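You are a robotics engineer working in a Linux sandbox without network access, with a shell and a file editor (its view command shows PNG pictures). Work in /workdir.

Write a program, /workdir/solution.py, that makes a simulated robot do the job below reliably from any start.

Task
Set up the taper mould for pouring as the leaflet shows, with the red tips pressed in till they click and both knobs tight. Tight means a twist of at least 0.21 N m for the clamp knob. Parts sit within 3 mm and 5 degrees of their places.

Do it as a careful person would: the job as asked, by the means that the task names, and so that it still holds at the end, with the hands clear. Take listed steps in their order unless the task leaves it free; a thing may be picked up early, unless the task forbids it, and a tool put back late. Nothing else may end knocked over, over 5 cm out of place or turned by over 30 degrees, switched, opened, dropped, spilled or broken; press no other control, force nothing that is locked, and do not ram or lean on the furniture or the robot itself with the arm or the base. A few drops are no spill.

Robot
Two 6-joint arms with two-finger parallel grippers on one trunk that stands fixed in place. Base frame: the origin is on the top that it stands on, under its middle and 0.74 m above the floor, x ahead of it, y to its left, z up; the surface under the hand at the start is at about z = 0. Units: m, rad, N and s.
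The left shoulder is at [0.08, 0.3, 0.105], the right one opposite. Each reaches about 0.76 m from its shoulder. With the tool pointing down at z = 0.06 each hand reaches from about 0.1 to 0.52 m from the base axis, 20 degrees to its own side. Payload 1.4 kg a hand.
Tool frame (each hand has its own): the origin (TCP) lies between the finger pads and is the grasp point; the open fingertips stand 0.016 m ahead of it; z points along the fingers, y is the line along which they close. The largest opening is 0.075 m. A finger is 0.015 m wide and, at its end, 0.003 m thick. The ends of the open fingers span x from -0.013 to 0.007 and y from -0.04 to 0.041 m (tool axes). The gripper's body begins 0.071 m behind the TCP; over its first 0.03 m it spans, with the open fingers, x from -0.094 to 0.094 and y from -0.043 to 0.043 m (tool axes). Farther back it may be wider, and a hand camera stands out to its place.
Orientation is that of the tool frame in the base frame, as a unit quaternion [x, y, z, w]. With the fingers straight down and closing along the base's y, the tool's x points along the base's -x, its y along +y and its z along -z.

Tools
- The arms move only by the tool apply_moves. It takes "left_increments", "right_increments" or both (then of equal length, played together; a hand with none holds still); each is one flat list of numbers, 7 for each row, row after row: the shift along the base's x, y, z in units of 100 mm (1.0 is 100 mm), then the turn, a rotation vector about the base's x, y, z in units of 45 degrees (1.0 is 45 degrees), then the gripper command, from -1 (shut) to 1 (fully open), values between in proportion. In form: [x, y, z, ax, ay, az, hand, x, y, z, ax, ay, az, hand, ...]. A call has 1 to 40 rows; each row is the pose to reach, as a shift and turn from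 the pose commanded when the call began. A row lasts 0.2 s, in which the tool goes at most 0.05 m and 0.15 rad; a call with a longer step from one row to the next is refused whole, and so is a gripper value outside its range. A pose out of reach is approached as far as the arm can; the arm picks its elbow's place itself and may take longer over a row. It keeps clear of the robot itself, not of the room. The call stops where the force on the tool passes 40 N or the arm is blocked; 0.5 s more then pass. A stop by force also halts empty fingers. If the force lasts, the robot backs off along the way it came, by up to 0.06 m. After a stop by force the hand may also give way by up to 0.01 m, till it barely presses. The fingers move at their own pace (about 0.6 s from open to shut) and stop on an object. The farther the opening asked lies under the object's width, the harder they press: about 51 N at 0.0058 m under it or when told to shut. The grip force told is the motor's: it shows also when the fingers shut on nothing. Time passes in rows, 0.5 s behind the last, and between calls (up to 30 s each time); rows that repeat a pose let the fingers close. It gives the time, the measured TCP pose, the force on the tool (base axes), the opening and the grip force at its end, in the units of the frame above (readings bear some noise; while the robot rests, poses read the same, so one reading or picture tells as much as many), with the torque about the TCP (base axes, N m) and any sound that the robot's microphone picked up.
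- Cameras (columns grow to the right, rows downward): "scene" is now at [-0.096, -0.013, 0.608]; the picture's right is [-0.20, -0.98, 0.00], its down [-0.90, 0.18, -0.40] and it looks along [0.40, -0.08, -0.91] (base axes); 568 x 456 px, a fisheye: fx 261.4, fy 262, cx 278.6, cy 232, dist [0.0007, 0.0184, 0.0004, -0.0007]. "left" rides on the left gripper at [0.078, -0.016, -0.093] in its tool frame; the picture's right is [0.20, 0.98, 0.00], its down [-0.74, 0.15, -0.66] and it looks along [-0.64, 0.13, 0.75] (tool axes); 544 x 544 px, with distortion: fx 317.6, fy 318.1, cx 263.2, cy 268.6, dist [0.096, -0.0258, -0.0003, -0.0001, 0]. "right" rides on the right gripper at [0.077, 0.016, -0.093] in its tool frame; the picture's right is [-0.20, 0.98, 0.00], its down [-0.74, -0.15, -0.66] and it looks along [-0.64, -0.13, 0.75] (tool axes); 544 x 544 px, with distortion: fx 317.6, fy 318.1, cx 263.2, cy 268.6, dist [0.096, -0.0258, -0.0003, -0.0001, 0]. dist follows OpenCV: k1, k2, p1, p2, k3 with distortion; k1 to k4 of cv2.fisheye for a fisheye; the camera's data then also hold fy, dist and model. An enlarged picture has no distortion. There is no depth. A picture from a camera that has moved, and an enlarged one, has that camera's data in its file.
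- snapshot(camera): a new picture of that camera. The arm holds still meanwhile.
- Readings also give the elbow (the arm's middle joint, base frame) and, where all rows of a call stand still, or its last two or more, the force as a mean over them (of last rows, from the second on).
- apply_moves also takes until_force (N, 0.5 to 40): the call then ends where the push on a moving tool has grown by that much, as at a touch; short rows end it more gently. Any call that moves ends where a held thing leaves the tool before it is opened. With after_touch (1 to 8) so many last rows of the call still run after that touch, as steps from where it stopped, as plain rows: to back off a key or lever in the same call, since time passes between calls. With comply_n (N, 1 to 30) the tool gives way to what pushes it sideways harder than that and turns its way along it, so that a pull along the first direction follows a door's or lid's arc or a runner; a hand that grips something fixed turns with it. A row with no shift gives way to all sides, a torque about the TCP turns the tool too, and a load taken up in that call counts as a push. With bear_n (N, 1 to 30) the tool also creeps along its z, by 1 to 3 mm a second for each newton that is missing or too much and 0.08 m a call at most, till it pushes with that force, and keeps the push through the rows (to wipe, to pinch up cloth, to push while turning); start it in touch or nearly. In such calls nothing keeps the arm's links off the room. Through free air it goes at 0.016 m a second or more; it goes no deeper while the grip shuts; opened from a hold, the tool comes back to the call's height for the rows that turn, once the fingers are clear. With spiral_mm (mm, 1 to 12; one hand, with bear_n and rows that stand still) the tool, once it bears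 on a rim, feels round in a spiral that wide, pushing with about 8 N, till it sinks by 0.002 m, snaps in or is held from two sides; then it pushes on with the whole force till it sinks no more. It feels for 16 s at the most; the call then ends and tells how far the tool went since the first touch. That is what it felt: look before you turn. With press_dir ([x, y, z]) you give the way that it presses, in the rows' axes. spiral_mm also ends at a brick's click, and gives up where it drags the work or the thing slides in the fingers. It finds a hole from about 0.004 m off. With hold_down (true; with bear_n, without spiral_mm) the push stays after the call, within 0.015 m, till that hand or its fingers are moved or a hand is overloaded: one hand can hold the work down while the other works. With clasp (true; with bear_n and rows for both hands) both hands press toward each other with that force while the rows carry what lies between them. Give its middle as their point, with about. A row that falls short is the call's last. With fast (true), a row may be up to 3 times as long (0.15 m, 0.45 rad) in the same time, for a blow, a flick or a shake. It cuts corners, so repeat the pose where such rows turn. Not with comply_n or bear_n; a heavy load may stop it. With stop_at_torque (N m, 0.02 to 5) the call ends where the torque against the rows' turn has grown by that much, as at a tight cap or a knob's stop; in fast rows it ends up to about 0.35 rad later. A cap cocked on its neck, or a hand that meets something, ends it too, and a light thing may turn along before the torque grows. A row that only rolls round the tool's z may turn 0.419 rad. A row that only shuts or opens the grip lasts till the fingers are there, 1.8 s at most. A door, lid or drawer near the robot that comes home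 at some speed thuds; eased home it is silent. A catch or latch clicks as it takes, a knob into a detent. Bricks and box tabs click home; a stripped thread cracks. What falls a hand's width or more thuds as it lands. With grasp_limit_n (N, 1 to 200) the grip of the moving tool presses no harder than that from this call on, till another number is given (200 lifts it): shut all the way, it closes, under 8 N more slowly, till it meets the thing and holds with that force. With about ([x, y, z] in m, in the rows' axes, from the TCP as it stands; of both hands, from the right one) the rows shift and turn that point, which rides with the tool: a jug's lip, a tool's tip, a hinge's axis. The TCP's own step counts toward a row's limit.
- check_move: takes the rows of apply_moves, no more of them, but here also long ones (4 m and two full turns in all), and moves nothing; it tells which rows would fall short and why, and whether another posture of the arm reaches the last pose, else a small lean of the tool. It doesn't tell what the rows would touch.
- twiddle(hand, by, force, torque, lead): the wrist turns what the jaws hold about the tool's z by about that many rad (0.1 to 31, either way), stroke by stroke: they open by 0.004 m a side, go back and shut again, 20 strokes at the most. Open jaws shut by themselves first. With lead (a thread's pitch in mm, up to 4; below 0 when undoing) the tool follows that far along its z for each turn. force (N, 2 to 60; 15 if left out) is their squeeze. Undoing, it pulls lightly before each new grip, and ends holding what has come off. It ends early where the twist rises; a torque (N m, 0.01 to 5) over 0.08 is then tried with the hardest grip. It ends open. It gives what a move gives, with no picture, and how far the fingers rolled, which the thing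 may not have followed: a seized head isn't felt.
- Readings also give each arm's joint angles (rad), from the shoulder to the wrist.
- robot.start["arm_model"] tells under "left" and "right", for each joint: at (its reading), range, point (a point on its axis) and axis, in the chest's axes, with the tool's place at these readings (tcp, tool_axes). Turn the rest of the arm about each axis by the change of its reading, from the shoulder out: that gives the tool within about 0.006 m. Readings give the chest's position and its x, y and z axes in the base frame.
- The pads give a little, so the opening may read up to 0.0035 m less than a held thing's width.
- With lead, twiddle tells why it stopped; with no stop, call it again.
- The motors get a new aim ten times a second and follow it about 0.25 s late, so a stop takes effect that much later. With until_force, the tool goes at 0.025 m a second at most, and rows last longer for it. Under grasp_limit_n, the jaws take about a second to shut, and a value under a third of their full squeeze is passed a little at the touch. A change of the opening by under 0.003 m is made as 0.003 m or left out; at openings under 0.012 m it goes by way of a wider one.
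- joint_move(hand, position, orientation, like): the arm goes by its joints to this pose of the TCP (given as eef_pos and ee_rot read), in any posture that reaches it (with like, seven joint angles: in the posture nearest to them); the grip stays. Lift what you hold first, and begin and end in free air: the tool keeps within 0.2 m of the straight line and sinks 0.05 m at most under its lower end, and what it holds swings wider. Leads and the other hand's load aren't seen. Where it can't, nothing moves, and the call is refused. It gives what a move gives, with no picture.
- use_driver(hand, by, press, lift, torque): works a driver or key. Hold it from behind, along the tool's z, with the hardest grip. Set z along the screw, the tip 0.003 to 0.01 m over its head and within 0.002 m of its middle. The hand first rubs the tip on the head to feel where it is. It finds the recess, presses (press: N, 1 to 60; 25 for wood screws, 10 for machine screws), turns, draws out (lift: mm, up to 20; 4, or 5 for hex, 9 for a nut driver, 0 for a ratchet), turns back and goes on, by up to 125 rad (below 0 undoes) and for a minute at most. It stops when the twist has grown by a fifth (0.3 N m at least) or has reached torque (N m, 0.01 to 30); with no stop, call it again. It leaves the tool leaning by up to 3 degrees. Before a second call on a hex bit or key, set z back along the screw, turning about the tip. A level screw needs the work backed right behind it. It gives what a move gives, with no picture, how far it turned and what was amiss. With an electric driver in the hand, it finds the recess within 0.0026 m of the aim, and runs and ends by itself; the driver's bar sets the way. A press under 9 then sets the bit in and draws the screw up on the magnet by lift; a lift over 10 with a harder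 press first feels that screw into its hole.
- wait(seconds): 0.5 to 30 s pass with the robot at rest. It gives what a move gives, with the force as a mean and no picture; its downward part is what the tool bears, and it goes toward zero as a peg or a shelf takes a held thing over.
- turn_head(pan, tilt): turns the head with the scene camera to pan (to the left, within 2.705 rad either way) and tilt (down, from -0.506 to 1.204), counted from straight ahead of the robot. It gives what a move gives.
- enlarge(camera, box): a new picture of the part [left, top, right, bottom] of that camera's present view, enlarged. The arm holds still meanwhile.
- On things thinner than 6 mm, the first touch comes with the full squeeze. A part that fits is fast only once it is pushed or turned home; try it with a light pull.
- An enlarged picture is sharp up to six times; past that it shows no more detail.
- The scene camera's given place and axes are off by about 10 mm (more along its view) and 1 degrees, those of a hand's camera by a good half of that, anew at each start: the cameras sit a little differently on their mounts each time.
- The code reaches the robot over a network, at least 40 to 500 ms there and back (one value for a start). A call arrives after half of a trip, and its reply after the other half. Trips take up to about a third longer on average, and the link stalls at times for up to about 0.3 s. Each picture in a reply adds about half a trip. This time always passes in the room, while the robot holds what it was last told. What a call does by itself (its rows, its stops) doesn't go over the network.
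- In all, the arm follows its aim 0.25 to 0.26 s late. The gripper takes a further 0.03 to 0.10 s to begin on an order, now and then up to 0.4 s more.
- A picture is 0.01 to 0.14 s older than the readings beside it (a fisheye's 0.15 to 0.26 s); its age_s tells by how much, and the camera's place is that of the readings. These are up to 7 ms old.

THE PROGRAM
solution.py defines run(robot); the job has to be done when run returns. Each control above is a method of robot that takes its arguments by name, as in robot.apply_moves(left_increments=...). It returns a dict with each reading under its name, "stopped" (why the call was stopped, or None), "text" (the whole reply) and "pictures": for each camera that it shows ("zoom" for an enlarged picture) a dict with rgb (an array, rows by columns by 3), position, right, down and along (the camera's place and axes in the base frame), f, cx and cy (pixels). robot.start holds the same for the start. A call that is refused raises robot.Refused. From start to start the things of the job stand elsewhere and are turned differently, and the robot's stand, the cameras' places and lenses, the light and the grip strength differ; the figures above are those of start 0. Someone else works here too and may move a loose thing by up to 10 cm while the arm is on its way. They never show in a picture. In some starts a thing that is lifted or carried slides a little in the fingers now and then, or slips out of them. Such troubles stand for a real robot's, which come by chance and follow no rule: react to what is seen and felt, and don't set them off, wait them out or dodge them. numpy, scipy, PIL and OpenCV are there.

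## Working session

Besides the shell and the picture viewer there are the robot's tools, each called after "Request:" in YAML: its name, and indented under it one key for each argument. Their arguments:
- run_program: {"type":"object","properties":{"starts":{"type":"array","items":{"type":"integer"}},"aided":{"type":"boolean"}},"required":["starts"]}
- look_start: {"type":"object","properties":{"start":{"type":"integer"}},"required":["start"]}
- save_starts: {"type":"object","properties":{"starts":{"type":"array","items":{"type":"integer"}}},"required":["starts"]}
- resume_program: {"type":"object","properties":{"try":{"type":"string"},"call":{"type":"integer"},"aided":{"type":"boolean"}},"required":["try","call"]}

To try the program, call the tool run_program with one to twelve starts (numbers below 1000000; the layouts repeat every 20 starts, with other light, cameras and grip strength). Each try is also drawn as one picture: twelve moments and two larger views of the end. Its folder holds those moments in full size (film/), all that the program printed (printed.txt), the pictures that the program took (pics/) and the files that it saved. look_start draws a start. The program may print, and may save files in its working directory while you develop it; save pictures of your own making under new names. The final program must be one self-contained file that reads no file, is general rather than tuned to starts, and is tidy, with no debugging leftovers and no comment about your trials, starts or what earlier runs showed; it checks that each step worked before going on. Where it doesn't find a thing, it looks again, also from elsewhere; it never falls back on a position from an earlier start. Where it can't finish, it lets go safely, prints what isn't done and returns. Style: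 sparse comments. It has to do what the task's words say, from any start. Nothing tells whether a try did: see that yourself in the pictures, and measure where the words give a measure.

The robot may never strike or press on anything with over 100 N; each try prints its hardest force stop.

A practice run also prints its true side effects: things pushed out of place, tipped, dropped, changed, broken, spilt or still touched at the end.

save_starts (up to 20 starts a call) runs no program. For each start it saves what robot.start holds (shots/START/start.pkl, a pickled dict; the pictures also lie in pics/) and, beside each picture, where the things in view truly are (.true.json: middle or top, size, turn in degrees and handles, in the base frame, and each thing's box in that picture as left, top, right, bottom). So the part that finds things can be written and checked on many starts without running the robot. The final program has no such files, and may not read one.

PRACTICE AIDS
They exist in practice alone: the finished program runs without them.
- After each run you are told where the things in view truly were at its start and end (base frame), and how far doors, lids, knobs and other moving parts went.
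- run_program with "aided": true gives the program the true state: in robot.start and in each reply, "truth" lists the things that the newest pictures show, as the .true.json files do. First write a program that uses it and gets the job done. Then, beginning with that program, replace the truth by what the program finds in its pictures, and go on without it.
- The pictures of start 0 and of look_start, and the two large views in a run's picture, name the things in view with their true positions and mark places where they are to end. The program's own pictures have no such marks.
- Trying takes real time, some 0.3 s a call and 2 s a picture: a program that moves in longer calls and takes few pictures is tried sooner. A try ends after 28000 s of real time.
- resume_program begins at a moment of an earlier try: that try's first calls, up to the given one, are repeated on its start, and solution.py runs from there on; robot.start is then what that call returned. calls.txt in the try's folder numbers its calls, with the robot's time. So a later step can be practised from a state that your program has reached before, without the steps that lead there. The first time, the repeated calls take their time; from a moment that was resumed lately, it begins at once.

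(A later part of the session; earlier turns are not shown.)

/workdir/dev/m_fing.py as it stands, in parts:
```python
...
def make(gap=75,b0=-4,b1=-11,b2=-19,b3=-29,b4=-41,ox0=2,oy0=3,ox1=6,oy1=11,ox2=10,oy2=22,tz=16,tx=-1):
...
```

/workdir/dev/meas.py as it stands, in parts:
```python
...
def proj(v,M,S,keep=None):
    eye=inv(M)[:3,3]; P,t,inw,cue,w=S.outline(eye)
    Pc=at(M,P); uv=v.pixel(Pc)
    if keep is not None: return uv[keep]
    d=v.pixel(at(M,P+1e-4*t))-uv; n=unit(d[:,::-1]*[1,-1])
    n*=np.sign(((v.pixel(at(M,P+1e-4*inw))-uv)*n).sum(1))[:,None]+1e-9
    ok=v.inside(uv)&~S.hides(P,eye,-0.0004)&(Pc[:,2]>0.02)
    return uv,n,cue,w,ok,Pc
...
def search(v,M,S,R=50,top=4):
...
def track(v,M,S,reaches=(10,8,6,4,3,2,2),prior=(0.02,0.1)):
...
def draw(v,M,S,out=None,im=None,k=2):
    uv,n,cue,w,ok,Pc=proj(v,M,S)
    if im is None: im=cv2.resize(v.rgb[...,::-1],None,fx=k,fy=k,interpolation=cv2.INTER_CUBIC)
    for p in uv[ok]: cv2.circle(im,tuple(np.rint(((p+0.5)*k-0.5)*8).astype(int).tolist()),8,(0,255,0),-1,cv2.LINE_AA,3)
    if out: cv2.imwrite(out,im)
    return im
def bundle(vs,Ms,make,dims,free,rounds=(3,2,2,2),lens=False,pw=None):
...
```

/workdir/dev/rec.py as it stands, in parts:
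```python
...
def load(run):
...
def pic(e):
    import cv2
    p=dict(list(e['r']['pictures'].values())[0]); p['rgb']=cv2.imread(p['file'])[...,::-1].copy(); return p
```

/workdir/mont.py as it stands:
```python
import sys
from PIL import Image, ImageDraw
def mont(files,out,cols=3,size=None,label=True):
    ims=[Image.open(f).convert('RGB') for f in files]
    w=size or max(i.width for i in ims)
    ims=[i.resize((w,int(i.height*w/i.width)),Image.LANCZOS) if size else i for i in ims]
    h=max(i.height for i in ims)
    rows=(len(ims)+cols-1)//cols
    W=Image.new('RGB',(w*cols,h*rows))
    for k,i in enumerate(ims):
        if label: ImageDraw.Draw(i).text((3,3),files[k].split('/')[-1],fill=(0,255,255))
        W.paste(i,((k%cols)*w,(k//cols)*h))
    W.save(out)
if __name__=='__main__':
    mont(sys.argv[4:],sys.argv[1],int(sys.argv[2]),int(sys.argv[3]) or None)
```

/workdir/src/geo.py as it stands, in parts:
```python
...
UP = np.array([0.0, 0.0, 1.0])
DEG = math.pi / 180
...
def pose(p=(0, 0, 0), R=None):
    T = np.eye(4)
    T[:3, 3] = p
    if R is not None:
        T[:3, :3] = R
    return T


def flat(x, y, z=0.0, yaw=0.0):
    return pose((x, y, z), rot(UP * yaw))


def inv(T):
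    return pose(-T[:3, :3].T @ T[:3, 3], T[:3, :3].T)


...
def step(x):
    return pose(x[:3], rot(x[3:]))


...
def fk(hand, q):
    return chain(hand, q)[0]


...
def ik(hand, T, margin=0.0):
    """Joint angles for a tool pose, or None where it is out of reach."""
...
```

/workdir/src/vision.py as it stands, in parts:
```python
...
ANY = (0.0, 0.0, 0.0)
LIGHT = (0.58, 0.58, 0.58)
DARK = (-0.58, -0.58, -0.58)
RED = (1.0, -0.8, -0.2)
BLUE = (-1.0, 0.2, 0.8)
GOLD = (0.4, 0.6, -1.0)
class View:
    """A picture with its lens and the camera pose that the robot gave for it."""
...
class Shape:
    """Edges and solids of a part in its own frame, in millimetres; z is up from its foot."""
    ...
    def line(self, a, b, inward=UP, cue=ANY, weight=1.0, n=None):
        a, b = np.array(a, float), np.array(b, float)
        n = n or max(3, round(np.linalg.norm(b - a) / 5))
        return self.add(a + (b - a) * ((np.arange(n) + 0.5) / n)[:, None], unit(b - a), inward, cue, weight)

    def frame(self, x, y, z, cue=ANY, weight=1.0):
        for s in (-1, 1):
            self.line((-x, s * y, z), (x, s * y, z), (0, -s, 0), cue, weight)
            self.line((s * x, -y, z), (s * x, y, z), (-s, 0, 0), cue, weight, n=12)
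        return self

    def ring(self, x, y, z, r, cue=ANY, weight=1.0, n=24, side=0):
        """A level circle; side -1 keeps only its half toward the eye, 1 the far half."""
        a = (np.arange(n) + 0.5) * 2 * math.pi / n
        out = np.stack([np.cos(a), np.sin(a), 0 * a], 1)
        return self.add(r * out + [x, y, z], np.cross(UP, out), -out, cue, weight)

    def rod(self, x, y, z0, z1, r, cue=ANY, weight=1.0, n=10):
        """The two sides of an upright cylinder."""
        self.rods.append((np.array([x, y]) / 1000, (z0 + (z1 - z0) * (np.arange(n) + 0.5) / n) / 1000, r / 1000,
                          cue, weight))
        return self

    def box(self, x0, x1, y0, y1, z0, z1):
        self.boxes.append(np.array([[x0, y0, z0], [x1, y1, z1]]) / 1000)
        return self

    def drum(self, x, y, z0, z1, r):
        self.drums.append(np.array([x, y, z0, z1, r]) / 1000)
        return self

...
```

View /workdir/pics/m1.png

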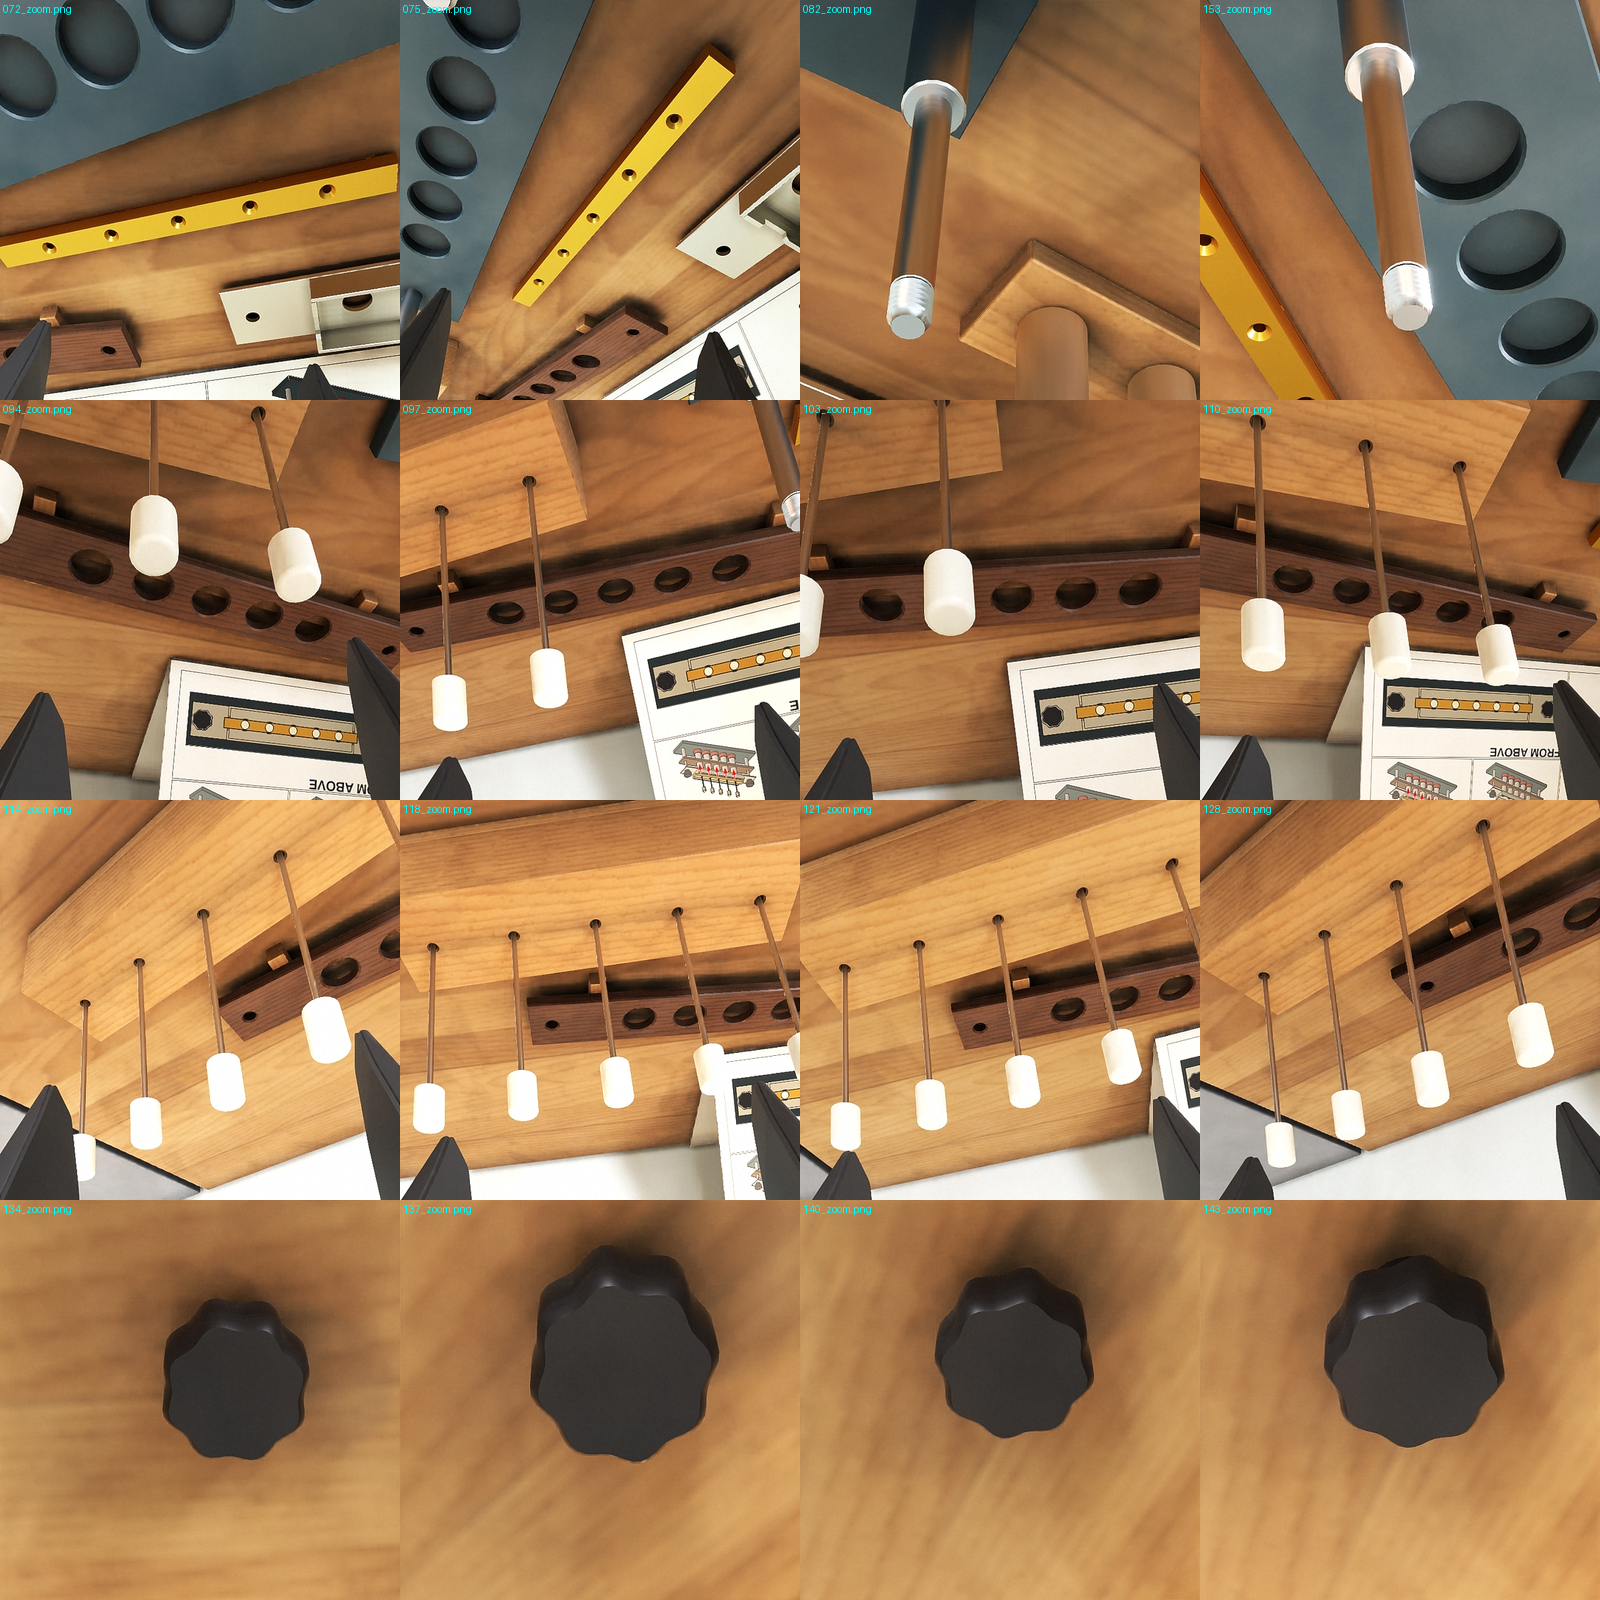

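```bash
cd /workdir/runs/006*/pics && cat 009_left.json; echo; cat 010_zoom.json; echo; cd /workdir; python3 -c "
import sys; sys.path.insert(0,'dev')
import rec
log=rec.load('006')
print(log[7]['r']['text']); print({k:v for k,v in log[8]['r'].items()}); print(log[9]['kw'])
"; cat dev/m_base2.py | head -50
```

```text
{"position": [0.2237, 0.1816, 0.2863], "right": [-0.2346, 0.9679, -0.09], "down": [0.4019, 0.1808, 0.8977], "along": [0.8851, 0.1744, -0.4313], "f": 317.6, "cx": 263.2, "cy": 268.6, "fy": 318.1, "dist": [0.096, -0.0258, -0.0003, -0.0001, 0], "model": "radial", "age_s": 0.034}
{"position": [0.2238, 0.1816, 0.2865], "right": [-0.2343, 0.9679, -0.0905], "down": [0.4012, 0.1811, 0.898], "along": [0.8855, 0.1741, -0.4307], "f": 674.6, "cx": 264.1, "cy": 503.7, "age_s": 0.035}
time: 10.8
left_eef_pos: [0.3309, 0.2045, 0.2309]
left_ee_rot: [-0.026, 0.978, 0.001, 0.205]
left_ft_force: [-2.4, 2.0, -3.1]
left_moment: [-0.02, -0.02, -0.05]
left_finger_gap: 0.0751
left_grip_force: 0.1
left_joint angles: [0.372, -0.063, 0.0, 1.461, 1.358, 1.728, 0.394]
left_elbow: [0.063, 0.2989, 0.369]
right_eef_pos: [0.3578, -0.3923, 0.2869]
right_ee_rot: [0.134, 0.904, -0.062, 0.4]
right_ft_force: [1.6, 0.8, 0.4]
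right_moment: [-0.02, 0.05, -0.03]
right_finger_gap: 0.0751
right_grip_force: 0.1
right_joint angles: [-0.298, -0.295, 0.0, 1.597, 1.005, 1.573, -0.005]
right_elbow: [0.0061, -0.2832, 0.3579]
left joints allow a turn about the tool's z of: [2.618, -1.745]
chest position: [-0.0001, -0.0001, 0.1049]
chest axes: [[1.0, 0.0, 0.0], [0.0, 1.0, 0.0], [0.0, 0.0, 1.0]]
head pan, tilt: [-0.033, 1.033]
{'stopped': None, 'text': 'taken', 'taken': '', 'pictures': {'left': {'position': array([0.2237, 0.1816, 0.2863]), 'right': array([-0.2346,  0.9679, -0.09  ]), 'down': array([0.4019, 0.1808, 0.8977]), 'along': array([ 0.8851,  0.1744, -0.4313]), 'f': 317.6, 'cx': 263.2, 'cy': 268.6, 'fy': 318.1, 'dist': array([ 0.096 , -0.0258, -0.0003, -0.0001,  0.    ]), 'model': 'radial', 'age_s': 0.034, 'rgb': None, 'file': '/workdir/runs/006_start14/pics/009_left.png'}}}
{'camera': 'left', 'box': [137, 24, 397, 284]}
from m_base import *
log=rec.load('005'); B=flat(0.318,0.047,0,-84*DEG)
dims=dict(h=12,sp=40,sr=16,px=148.1,r0=7,z0=66,r1=4,z1=132.3,r2=3,y=40.2)
S=make(**dims); out={}
for h in ('left','right'):
    vs=[];Ms=[];es=[]
    for i,e in enumerate(log):
        if e['tag'] and e['tag'][0]=='base' and e['tag'][1]==h:
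            v=View(rec.pic(e)); M,q=locate(v,inv(v.given)@B,S,R=60)
            M,q=max([track(v,M@pose([k*0.04,0,0]),S,(6,4,3,2,2)) for k in(-1,0,1)],key=lambda a:a[1])
            C=B@inv(M); d=unstep(inv(v.given)@C)
            print(h,round(q,2),(d[:3]*1000).round(1),(d[3:]/DEG).round(2))
            if q>0.55: vs.append(v);Ms.append(M);es.append(i)
    out[h]=(es,Ms)
    d,Ms2=bundle(vs,Ms,make,dims,['sr','r0','r1','r2','y','z1','h'],(3,2,2,2),lens=True)
pickle.dump(out,open('/workdir/dev/base005.pkl','wb'))
```

```bash
mkdir -p /workdir/dev && cd /workdir/dev && cat > m_parts.py <<'EOF'
from meas import *
log=rec.load('006')
CAL={'left':([-0.795,0.133,1.143,0.288,-1.011,0.116],[5.3,1.6,-12.4],[0.04,0.63,0.30]),'right':([-0.5,-0.55,0.89,0.68,0.38,1.78],[-0.8,-1.1,9.0],[-0.09,-0.07,0.31])}
def cam(i):
    e=log[i]; h=e['tag'][1]; j=i
    while h+'_eef_pos' not in log[j]['r']: j-=1
    r=log[j]['r']; T=pose(r[h+'_eef_pos'],Rotation.from_quat(r[h+'_ee_rot']).as_matrix()); v=View(rec.pic(e))
    X=inv(T)@v.given; o,t,w=CAL[h]
    return v,fk(h,ik(h,T)+np.array(o)*DEG)@X@step(np.r_[np.array(t)/1000,np.array(w)*DEG])
def fit(tags,B,make,dims,free,names=('enlarge','snapshot'),qmin=0.4,R=20,show=None,pw=None,rounds=(5,4,3,3,2,2,2,2)):
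    vs=[];Ms=[];S=make(**dims)
    for i,e in enumerate(log):
        if e['tag'] and e['tag'][0] in tags and e['name'] in names:
            v,C=cam(i); M=inv(C)@B
            if proj(v,M,S)[4].sum()<20: continue
            M,q=max((track(v,m,S,prior=(0.002,0.01)) for m in search(v,M,S,R)+[M]),key=lambda a:a[1]); print(round(q,2),end=' ')
            if q>qmin: vs.append(v);Ms.append(M)
    print()
    d,Ms=bundle(vs,Ms,make,dims,free,rounds,pw=pw)
    d,Ms=bundle(vs,Ms,make,d,free,(2,2,2),pw=pw)
    if show:
        ims=[draw(v,M,make(**d),k=2)[:1088,:1088] for v,M in list(zip(vs,Ms)) if not v.dist.any()]
        ims=[ims[k] for k in show]
        cv2.imwrite('/workdir/pics/m.png',np.hstack(ims))
    return d,vs,Ms
def trough(zp=8,zb=5,x=165,y=26,wx=105,t=2,zt=28,hr=9.5,pr=4.5,px=148,ny=8.5,nz=21,cy=11):
    S=Shape().box(-x,x,-y,y,zb,zp)
    for s in(-1,1):
        S.box(-wx,wx,s*(y-t/2)-t/2,s*(y-t/2)+t/2,zp,zt).box(s*(wx-t/2)-t/2,s*(wx-t/2)+t/2,-y,y,zp,nz)
        S.line((s*x,-y,zp),(s*x,y,zp),(-s,0,0),LIGHT,n=12).ring(s*px,0,zp,pr,DARK,n=16)
        S.line((-wx,s*y,zt),(wx,s*y,zt),(0,-s,0),LIGHT)
        S.line((-wx+t,s*(y-t),zt),(wx-t,s*(y-t),zt),(0,s,0),LIGHT)
        for k in(-1,1):
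            S.line((k*wx,s*y,zp),(k*x,s*y,zp),(0,-s,0),LIGHT)
            S.line((k*wx,s*y,zp),(k*wx,s*y,zt),(0,-s,0),ANY,n=6)
            S.line((k*wx,s*cy,zt),(k*wx,s*y,zt),(-k,0,0),LIGHT,n=5)
            S.box(k*(wx-t/2)-t/2,k*(wx-t/2)+t/2,min(s*cy,s*y),max(s*cy,s*y),zp,zt)
    for i in range(-2,3): S.ring(i*40,0,zp,hr,DARK)
    return S
def brace(x=165,y=22,h=9,hr=13,pr=5,px=148):
    S=Shape().box(-x,x,-y,y,0,h).frame(x,y,h,ANY)
    for s in(-1,1): S.ring(s*px,0,h,pr,DARK,n=16).line((-x,s*y,0),(x,s*y,0),UP,ANY)
    for i in range(-2,3): S.ring(i*40,0,h,hr,ANY)
    return S
def bridge(x=114,y=8,h=12,hr=4):
    S=Shape().box(-x,x,-y,y,2,h).frame(x,y,h,GOLD)
    for i in range(-2,3): S.ring(i*40,0,h,hr,ANY)
    return S
def tubes(r=12,ri=9.5,zt=100,zc=98.8,p=48,rt=11):
    S=Shape()
    for i in range(-2,3): S.drum(i*p,0,0,zc,r).ring(i*p,0,zc,r,LIGHT).ring(i*p,0,zt,ri,DARK).rod(i*p,0,0,zc,r,ANY,.3)
    return S
def tip(r=15.5,h=24,ri=13,rt=15):
    return Shape().drum(0,0,0,h,r).ring(0,0,h,rt,RED).ring(0,0,0,r,RED).rod(0,0,0,h,r,RED).ring(0,0,h,ri,DARK)
def pins(p=45,r=7,z0=132,z1=154,rs=1.5,rt=6):
    S=Shape()
    for i in range(-2,3): S.drum(i*p,0,z0,z1,r).ring(i*p,0,z0,r,BLUE).ring(i*p,0,z1,rt,BLUE).rod(i*p,0,z0,z1-1,r,BLUE).rod(i*p,0,50,z0,rs,ANY)
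    return S
if __name__=='__main__':
    w=sys.argv[1]
    import inspect
    D=lambda f:{k:p.default for k,p in inspect.signature(f).parameters.items()}
    if w=='trough': fit(('trough','trough_end'),flat(0.491,0.226,0,-89*DEG),trough,D(trough),['zp','wx','t','hr','pr','y','x'],show=[2,7])
    if w=='brace': fit(('brace',),flat(0.483,-0.175,0.012,-94*DEG),brace,D(brace),['hr','pr','y','x'],show=[1,5],qmin=.3)
    if w=='bridge': fit(('bridge',),flat(0.408,0.052,0.0,-90*DEG),bridge,D(bridge),['hr','y','x'],show=[0,2])
    if w=='tubes': fit(('tube',),flat(0.3917,0.384,0.01,-90*DEG),tubes,D(tubes),['r','ri','zc'],show=[0,1])
    if w=='tip': fit(('tip',),flat(0.293,0.309,0.0,0),tip,D(tip),['ri','rt'],show=[0,1])
    if w=='pins': fit(('pin',),flat(0.3644,-0.2876,0.008,-88.3*DEG),pins,D(pins),['z0','r','rs','rt'],show=[0,1])
EOF
for w in brace bridge tubes tip pins trough; do echo $w; python3 m_parts.py $w; done
```

```text
brace
0.73 0.6 0.78 0.68 0.82 0.76 0.67 0.64 0.68 0.52 0.75 0.73 
{'hr': 12.53, 'pr': 4.65, 'y': 21.5, 'x': 164.94} rms 0.293 lens [0. 0. 0. 0. 0.]
{'hr': 12.46, 'pr': 4.6, 'y': 21.44, 'x': 164.9} rms 0.288 lens [0. 0. 0. 0. 0.]
bridge
0.77 0.75 0.68 0.76 0.66 0.73 0.65 0.69 
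{'hr': 4.08, 'y': 8.32, 'x': 113.25} rms 0.24 lens [0. 0. 0. 0. 0.]
{'hr': 4.07, 'y': 8.32, 'x': 113.06} rms 0.233 lens [0. 0. 0. 0. 0.]
tubes
0.95 0.86 0.83 0.84 0.87 0.92 0.84 0.86 0.85 0.95 
{'r': 12.0, 'ri': 9.56, 'zc': 99.15} rms 0.207 lens [0. 0. 0. 0. 0.]
{'r': 12.0, 'ri': 9.56, 'zc': 99.15} rms 0.207 lens [0. 0. 0. 0. 0.]
tip
0.73 0.2 0.73 0.44 0.8 0.26 
{'ri': 13.16, 'rt': 14.8} rms 0.304 lens [0. 0. 0. 0. 0.]
{'ri': 13.14, 'rt': 14.62} rms 0.29 lens [0. 0. 0. 0. 0.]
pins
0.58 0.5 0.62 0.59 0.66 0.65 0.54 0.62 0.54 0.52 
{'z0': 134.61, 'r': 7.08, 'rs': 1.4, 'rt': 6.75} rms 0.243 lens [0. 0. 0. 0. 0.]
{'z0': 134.63, 'r': 7.08, 'rs': 1.4, 'rt': 6.78} rms 0.243 lens [0. 0. 0. 0. 0.]
trough
0.67 0.52 0.57 0.62 0.71 0.44 0.55 0.47 0.46 0.47 0.6 0.51 0.61 0.38 0.57 0.46 0.65 0.41 
{'zp': 10.01, 'wx': 107.49, 't': 3.28, 'hr': 8.97, 'pr': 4.15, 'y': 25.99, 'x': 164.83} rms 0.257 lens [0. 0. 0. 0. 0.]
{'zp': 9.98, 'wx': 107.79, 't': 3.27, 'hr': 9.05, 'pr': 4.14, 'y': 25.71, 'x': 164.82} rms 0.242 lens [0. 0. 0. 0. 0.]Traceback (most recent call last):
  File "/workdir/dev/m_parts.py", line 67, in <module>
    if w=='tip': fit(('tip',),flat(0.293,0.309,0.0,0),tip,D(tip),['ri','rt'],show=[0,1])
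                 ~~~^^^^^^^^^^^^^^^^^^^^^^^^^^^^^^^^^^^^^^^^^^^^^^^^^^^^^^^^^^^^^^^^^^^^
  File "/workdir/dev/m_parts.py", line 23, in fit
    ims=[ims[k] for k in show]
         ~~~^^^
IndexError: list index out of range
```

View /workdir/pics/m.png

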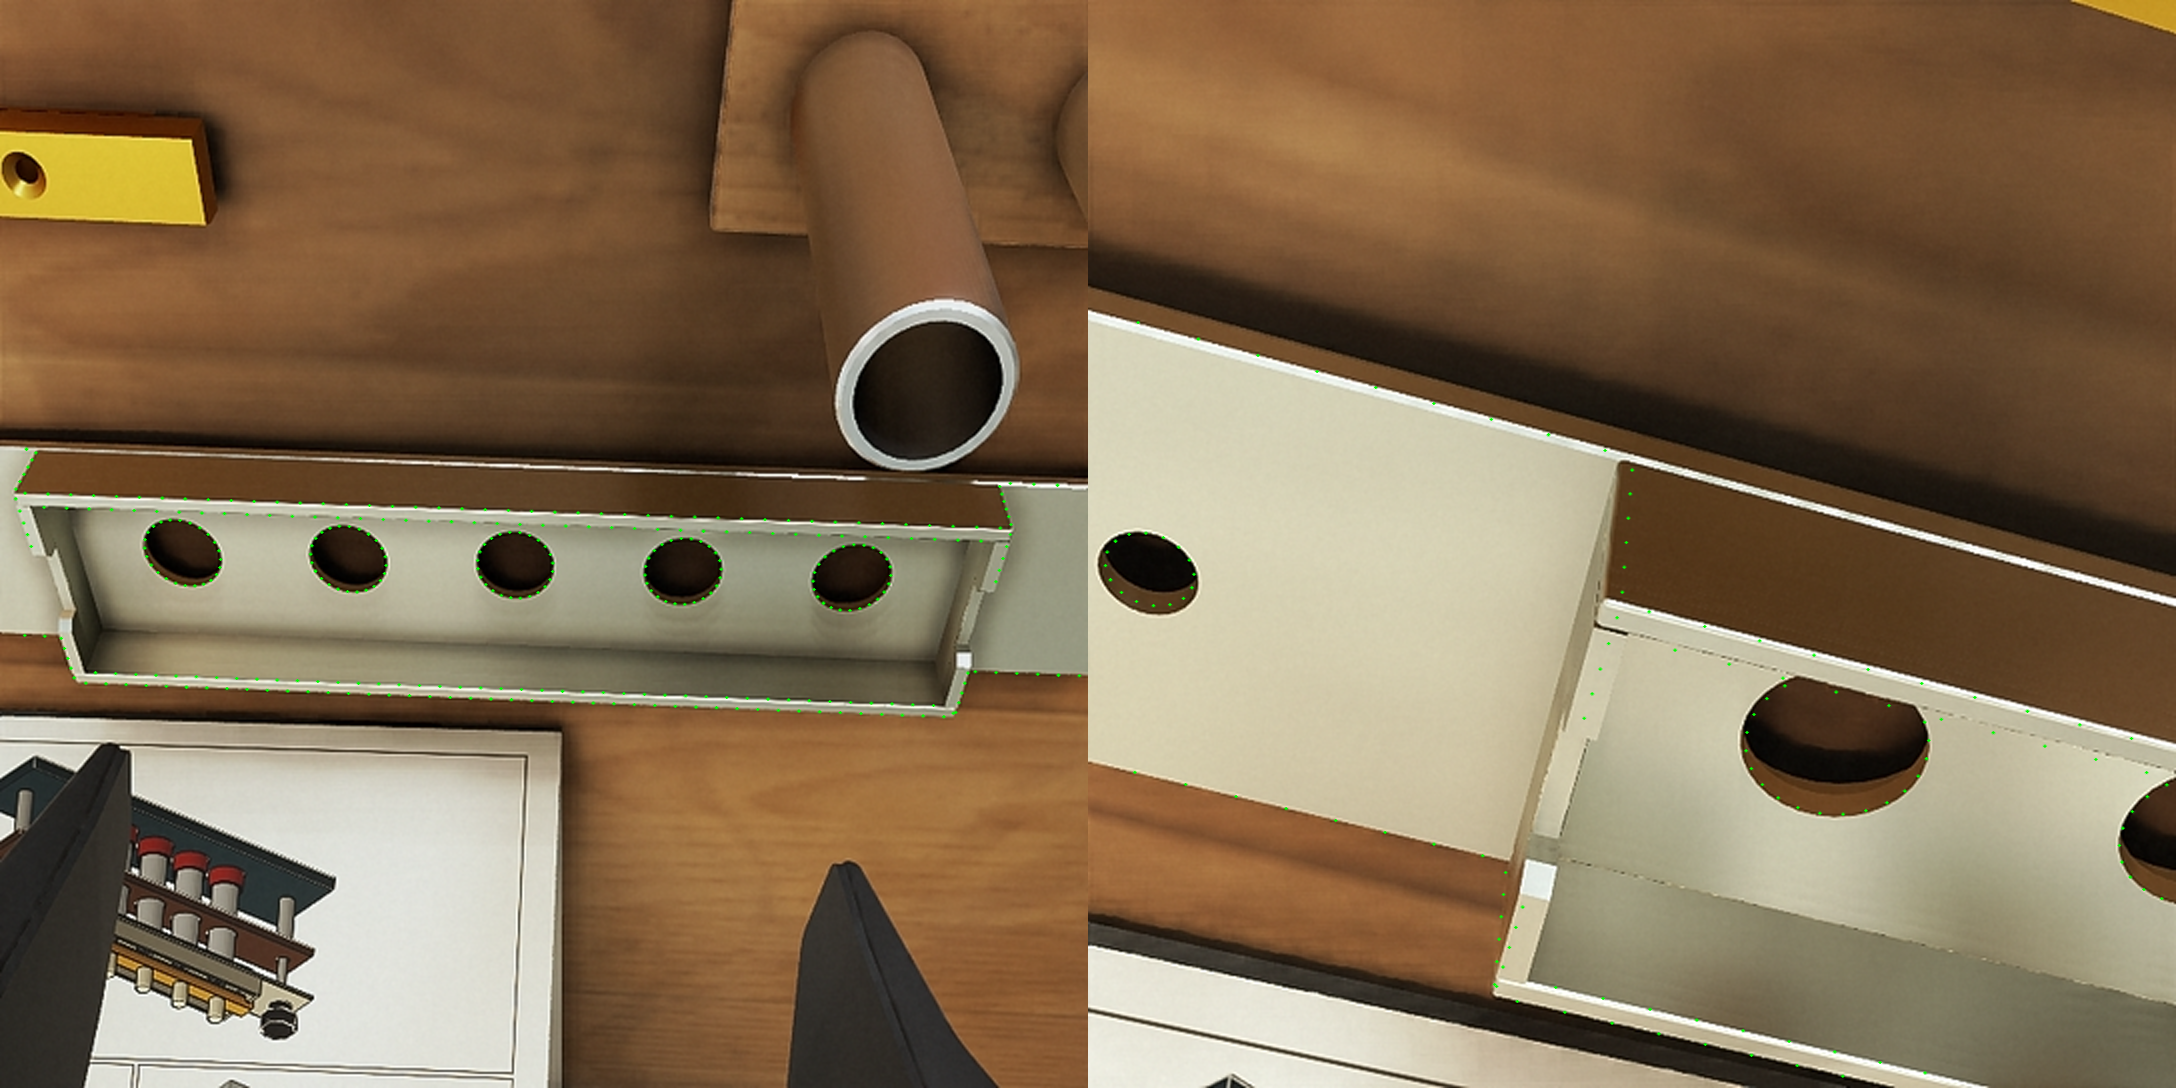

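```bash
cd /workdir
python3 mont.py pics/allA.png 4 500 $(for i in 0 1 2 3 4 5 6 7 8 9 10 11 12 13 14 15 16 17 18 19; do echo shots/$i/pics/000_scene.png; done)
python3 - <<'EOF'
import json,collections
for s in range(20):
    d=collections.defaultdict(set)
    for c in ('scene','left','right'):
        try: t=json.load(open(f'/workdir/shots/{s}/pics/000_{c}.true.json'))['things']
        except Exception: continue
        for o in t: d[o['name']].add((o['centre'][0],o['centre'][1],o['yaw']))
    f=lambda n:' '.join(f'({x:.2f},{y:.2f})' for x,y,_ in sorted(d[n],key=lambda a:a[1]))
    g=lambda n:' '.join(f'({x:.2f},{y:.2f},{w:.0f})' for x,y,w in d[n])
    m=lambda n:(lambda L:f'({L[0][0]:.2f},{L[0][1]:.2f}..{L[-1][1]:.2f})' if L else '')(sorted(d[n],key=lambda a:a[1]))
    print(s,'B',g('mould base'),'Tr',g('pouring trough'),'Br',g('tube brace'),'Y',g('wick bridge'),'Tu',m('mould tube'),'P',m('wick pin'),'t',f('mould tip'),'k',f('clamp knob'),[k for k in d if k not in('mould base','pouring trough','tube brace','wick bridge','mould tube','wick pin','mould tip','clamp knob')])
EOF
```

```text
0 B (0.25,-0.20,-90) Tr (0.43,0.02,-96) Br (0.44,-0.37,-86) Y (0.36,-0.22,-91) Tu (0.32,0.03..0.22) P (0.27,-0.59..-0.50) t (0.14,-0.11) (0.22,0.11) (0.08,0.12) (0.31,0.34) k  []
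1 B (0.34,-0.05,-88) Tr (0.47,0.17,87) Br (0.46,-0.30,-93) Y (0.41,-0.05,-90) Tu (0.34,0.23..0.42) P (0.38,-0.40..-0.27) t (0.22,-0.01) (0.12,0.18) (0.21,0.34) k  []
2 B (0.35,0.06,-92) Tr (0.48,0.26,-97) Br (0.49,-0.14,-89) Y (0.14,0.12,-22) Tu (0.36,0.31..0.48) P (0.40,-0.34..-0.16) t (0.16,0.35) (0.11,0.48) k  []
3 B (0.35,0.15,-90) Tr (0.46,0.33,-85) Br (0.48,-0.03,-90) Y (0.24,0.14,-96) Tu (0.30,0.36..0.55) P (0.39,-0.26..-0.08) t (0.16,0.11) (0.23,0.34) (0.10,0.52) (0.19,0.57) k  []
4 B (0.28,0.05,-88) Tr (0.47,0.27,-93) Br (0.49,-0.08,-86) Y (0.19,-0.10,-90) Tu (0.40,0.28..0.47) P (0.38,-0.34..-0.17) t (0.18,0.17) (0.27,0.57) k  []
5 B (0.27,-0.19,-88) Tr (0.45,-0.02,-92) Br (0.44,-0.38,-90) Y (0.35,-0.26,-94) Tu (0.30,0.05..0.24) P (0.26,-0.59..-0.59) t (0.17,-0.28) (0.18,-0.18) (0.08,-0.12) (0.53,0.06) (0.17,0.13) k (0.09,-0.57) []
6 B (0.30,-0.05,-93) Tr (0.48,0.13,-95) Br (0.50,-0.26,-89) Y (0.41,-0.08,-91) Tu (0.39,0.19..0.39) P (0.35,-0.41..-0.28) t (0.39,0.12) (0.08,0.17) (0.36,0.46) k  []
7 B (0.26,0.04,-93) Tr (0.47,0.16,-90) Br (0.48,-0.20,-91) Y (0.39,-0.04,-84) Tu (0.37,0.13..0.32) P (0.35,-0.43..-0.26) t (0.12,0.12) (0.27,0.33) (0.52,0.37) k  []
8 B (0.34,0.06,-88) Tr (0.47,0.23,-92) Br (0.47,-0.17,-91) Y (0.14,0.01,-91) Tu (0.38,0.32..0.47) P (0.39,-0.35..-0.18) t (0.18,0.25) (0.30,0.30) (0.48,0.49) k  []
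9 B (0.30,-0.04,91) Tr (0.47,0.15,-91) Br (0.48,-0.24,-89) Y (0.40,0.05,-92) Tu (0.40,0.20..0.40) P (0.35,-0.42..-0.34) t (0.17,0.23) (0.23,0.30) (0.32,0.35) (0.31,0.41) k  []
10 B (0.26,0.26,-84) Tr (0.38,0.44,-93) Br (0.38,0.07,-91) Y (-0.03,0.35,94) Tu (0.28,0.48..0.67) P (0.20,-0.16..0.02) t (0.18,0.54) (0.11,0.72) k  []
11 B (0.29,-0.03,-90) Tr (0.43,0.19,-88) Br (0.44,-0.19,-97) Y (0.36,-0.07,-89) Tu (0.34,0.18..0.37) P (0.28,-0.47..-0.32) t (0.21,0.19) (0.26,0.29) k  []
12 B (0.28,0.01,-93) Tr (0.50,0.15,-92) Br (0.49,-0.28,-96) Y (0.41,-0.05,-87) Tu (0.43,0.15..0.34) P (0.26,-0.34..-0.26) t (0.12,0.12) (0.23,0.23) (0.24,0.30) (0.10,0.42) k  []
13 B (0.28,0.05,-88) Tr (0.48,0.25,-85) Br (0.48,-0.12,-89) Y (0.39,0.10,83) Tu (0.37,0.26..0.45) P (0.40,-0.34..-0.17) t (0.23,0.27) (0.17,0.52) k  []
14 B (0.32,0.05,-84) Tr (0.49,0.23,-89) Br (0.48,-0.17,-94) Y (0.41,0.05,-90) Tu (0.39,0.29..0.48) P (0.37,-0.38..-0.20) t (0.29,0.31) (0.20,0.37) k  []
15 B (0.28,0.07,-87) Tr (0.48,0.21,-91) Br (0.48,-0.15,-94) Y (0.39,0.11,75) Tu (0.39,0.28..0.48) P (0.33,-0.39..-0.21) t (0.15,0.11) (0.08,0.43) k  []
16 B (0.34,0.04,-90) Tr (0.49,0.25,-94) Br (0.47,-0.10,-93) Y (0.41,0.18,90) Tu (0.33,0.33..0.43) P (0.33,-0.38..-0.21) t (0.19,-0.01) (0.14,0.08) (0.24,0.15) (0.35,0.25) k  []
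17 B (0.21,0.08,109) Tr (0.47,0.33,89) Br (0.48,-0.16,-94) Y (0.39,0.01,-104) Tu (0.36,0.23..0.43) P (0.40,-0.38..-0.20) t (0.29,0.35) (0.24,0.58) k  []
18 B (0.20,0.14,90) Tr (0.40,0.37,-92) Br (0.40,-0.03,-90) Y (0.28,0.13,-87) Tu (0.28,0.35..0.54) P (0.30,-0.24..-0.06) t (0.00,0.20) (-0.01,0.49) (0.19,0.52) (0.20,0.61) k  []
19 B (0.32,0.27,-87) Tr (0.47,0.45,-87) Br (0.47,0.10,-86) Y (0.41,0.20,-92) Tu (0.38,0.49..0.69) P (0.24,-0.15..0.00) t (0.26,0.64) (0.11,0.66) (0.25,0.76) k  []
```

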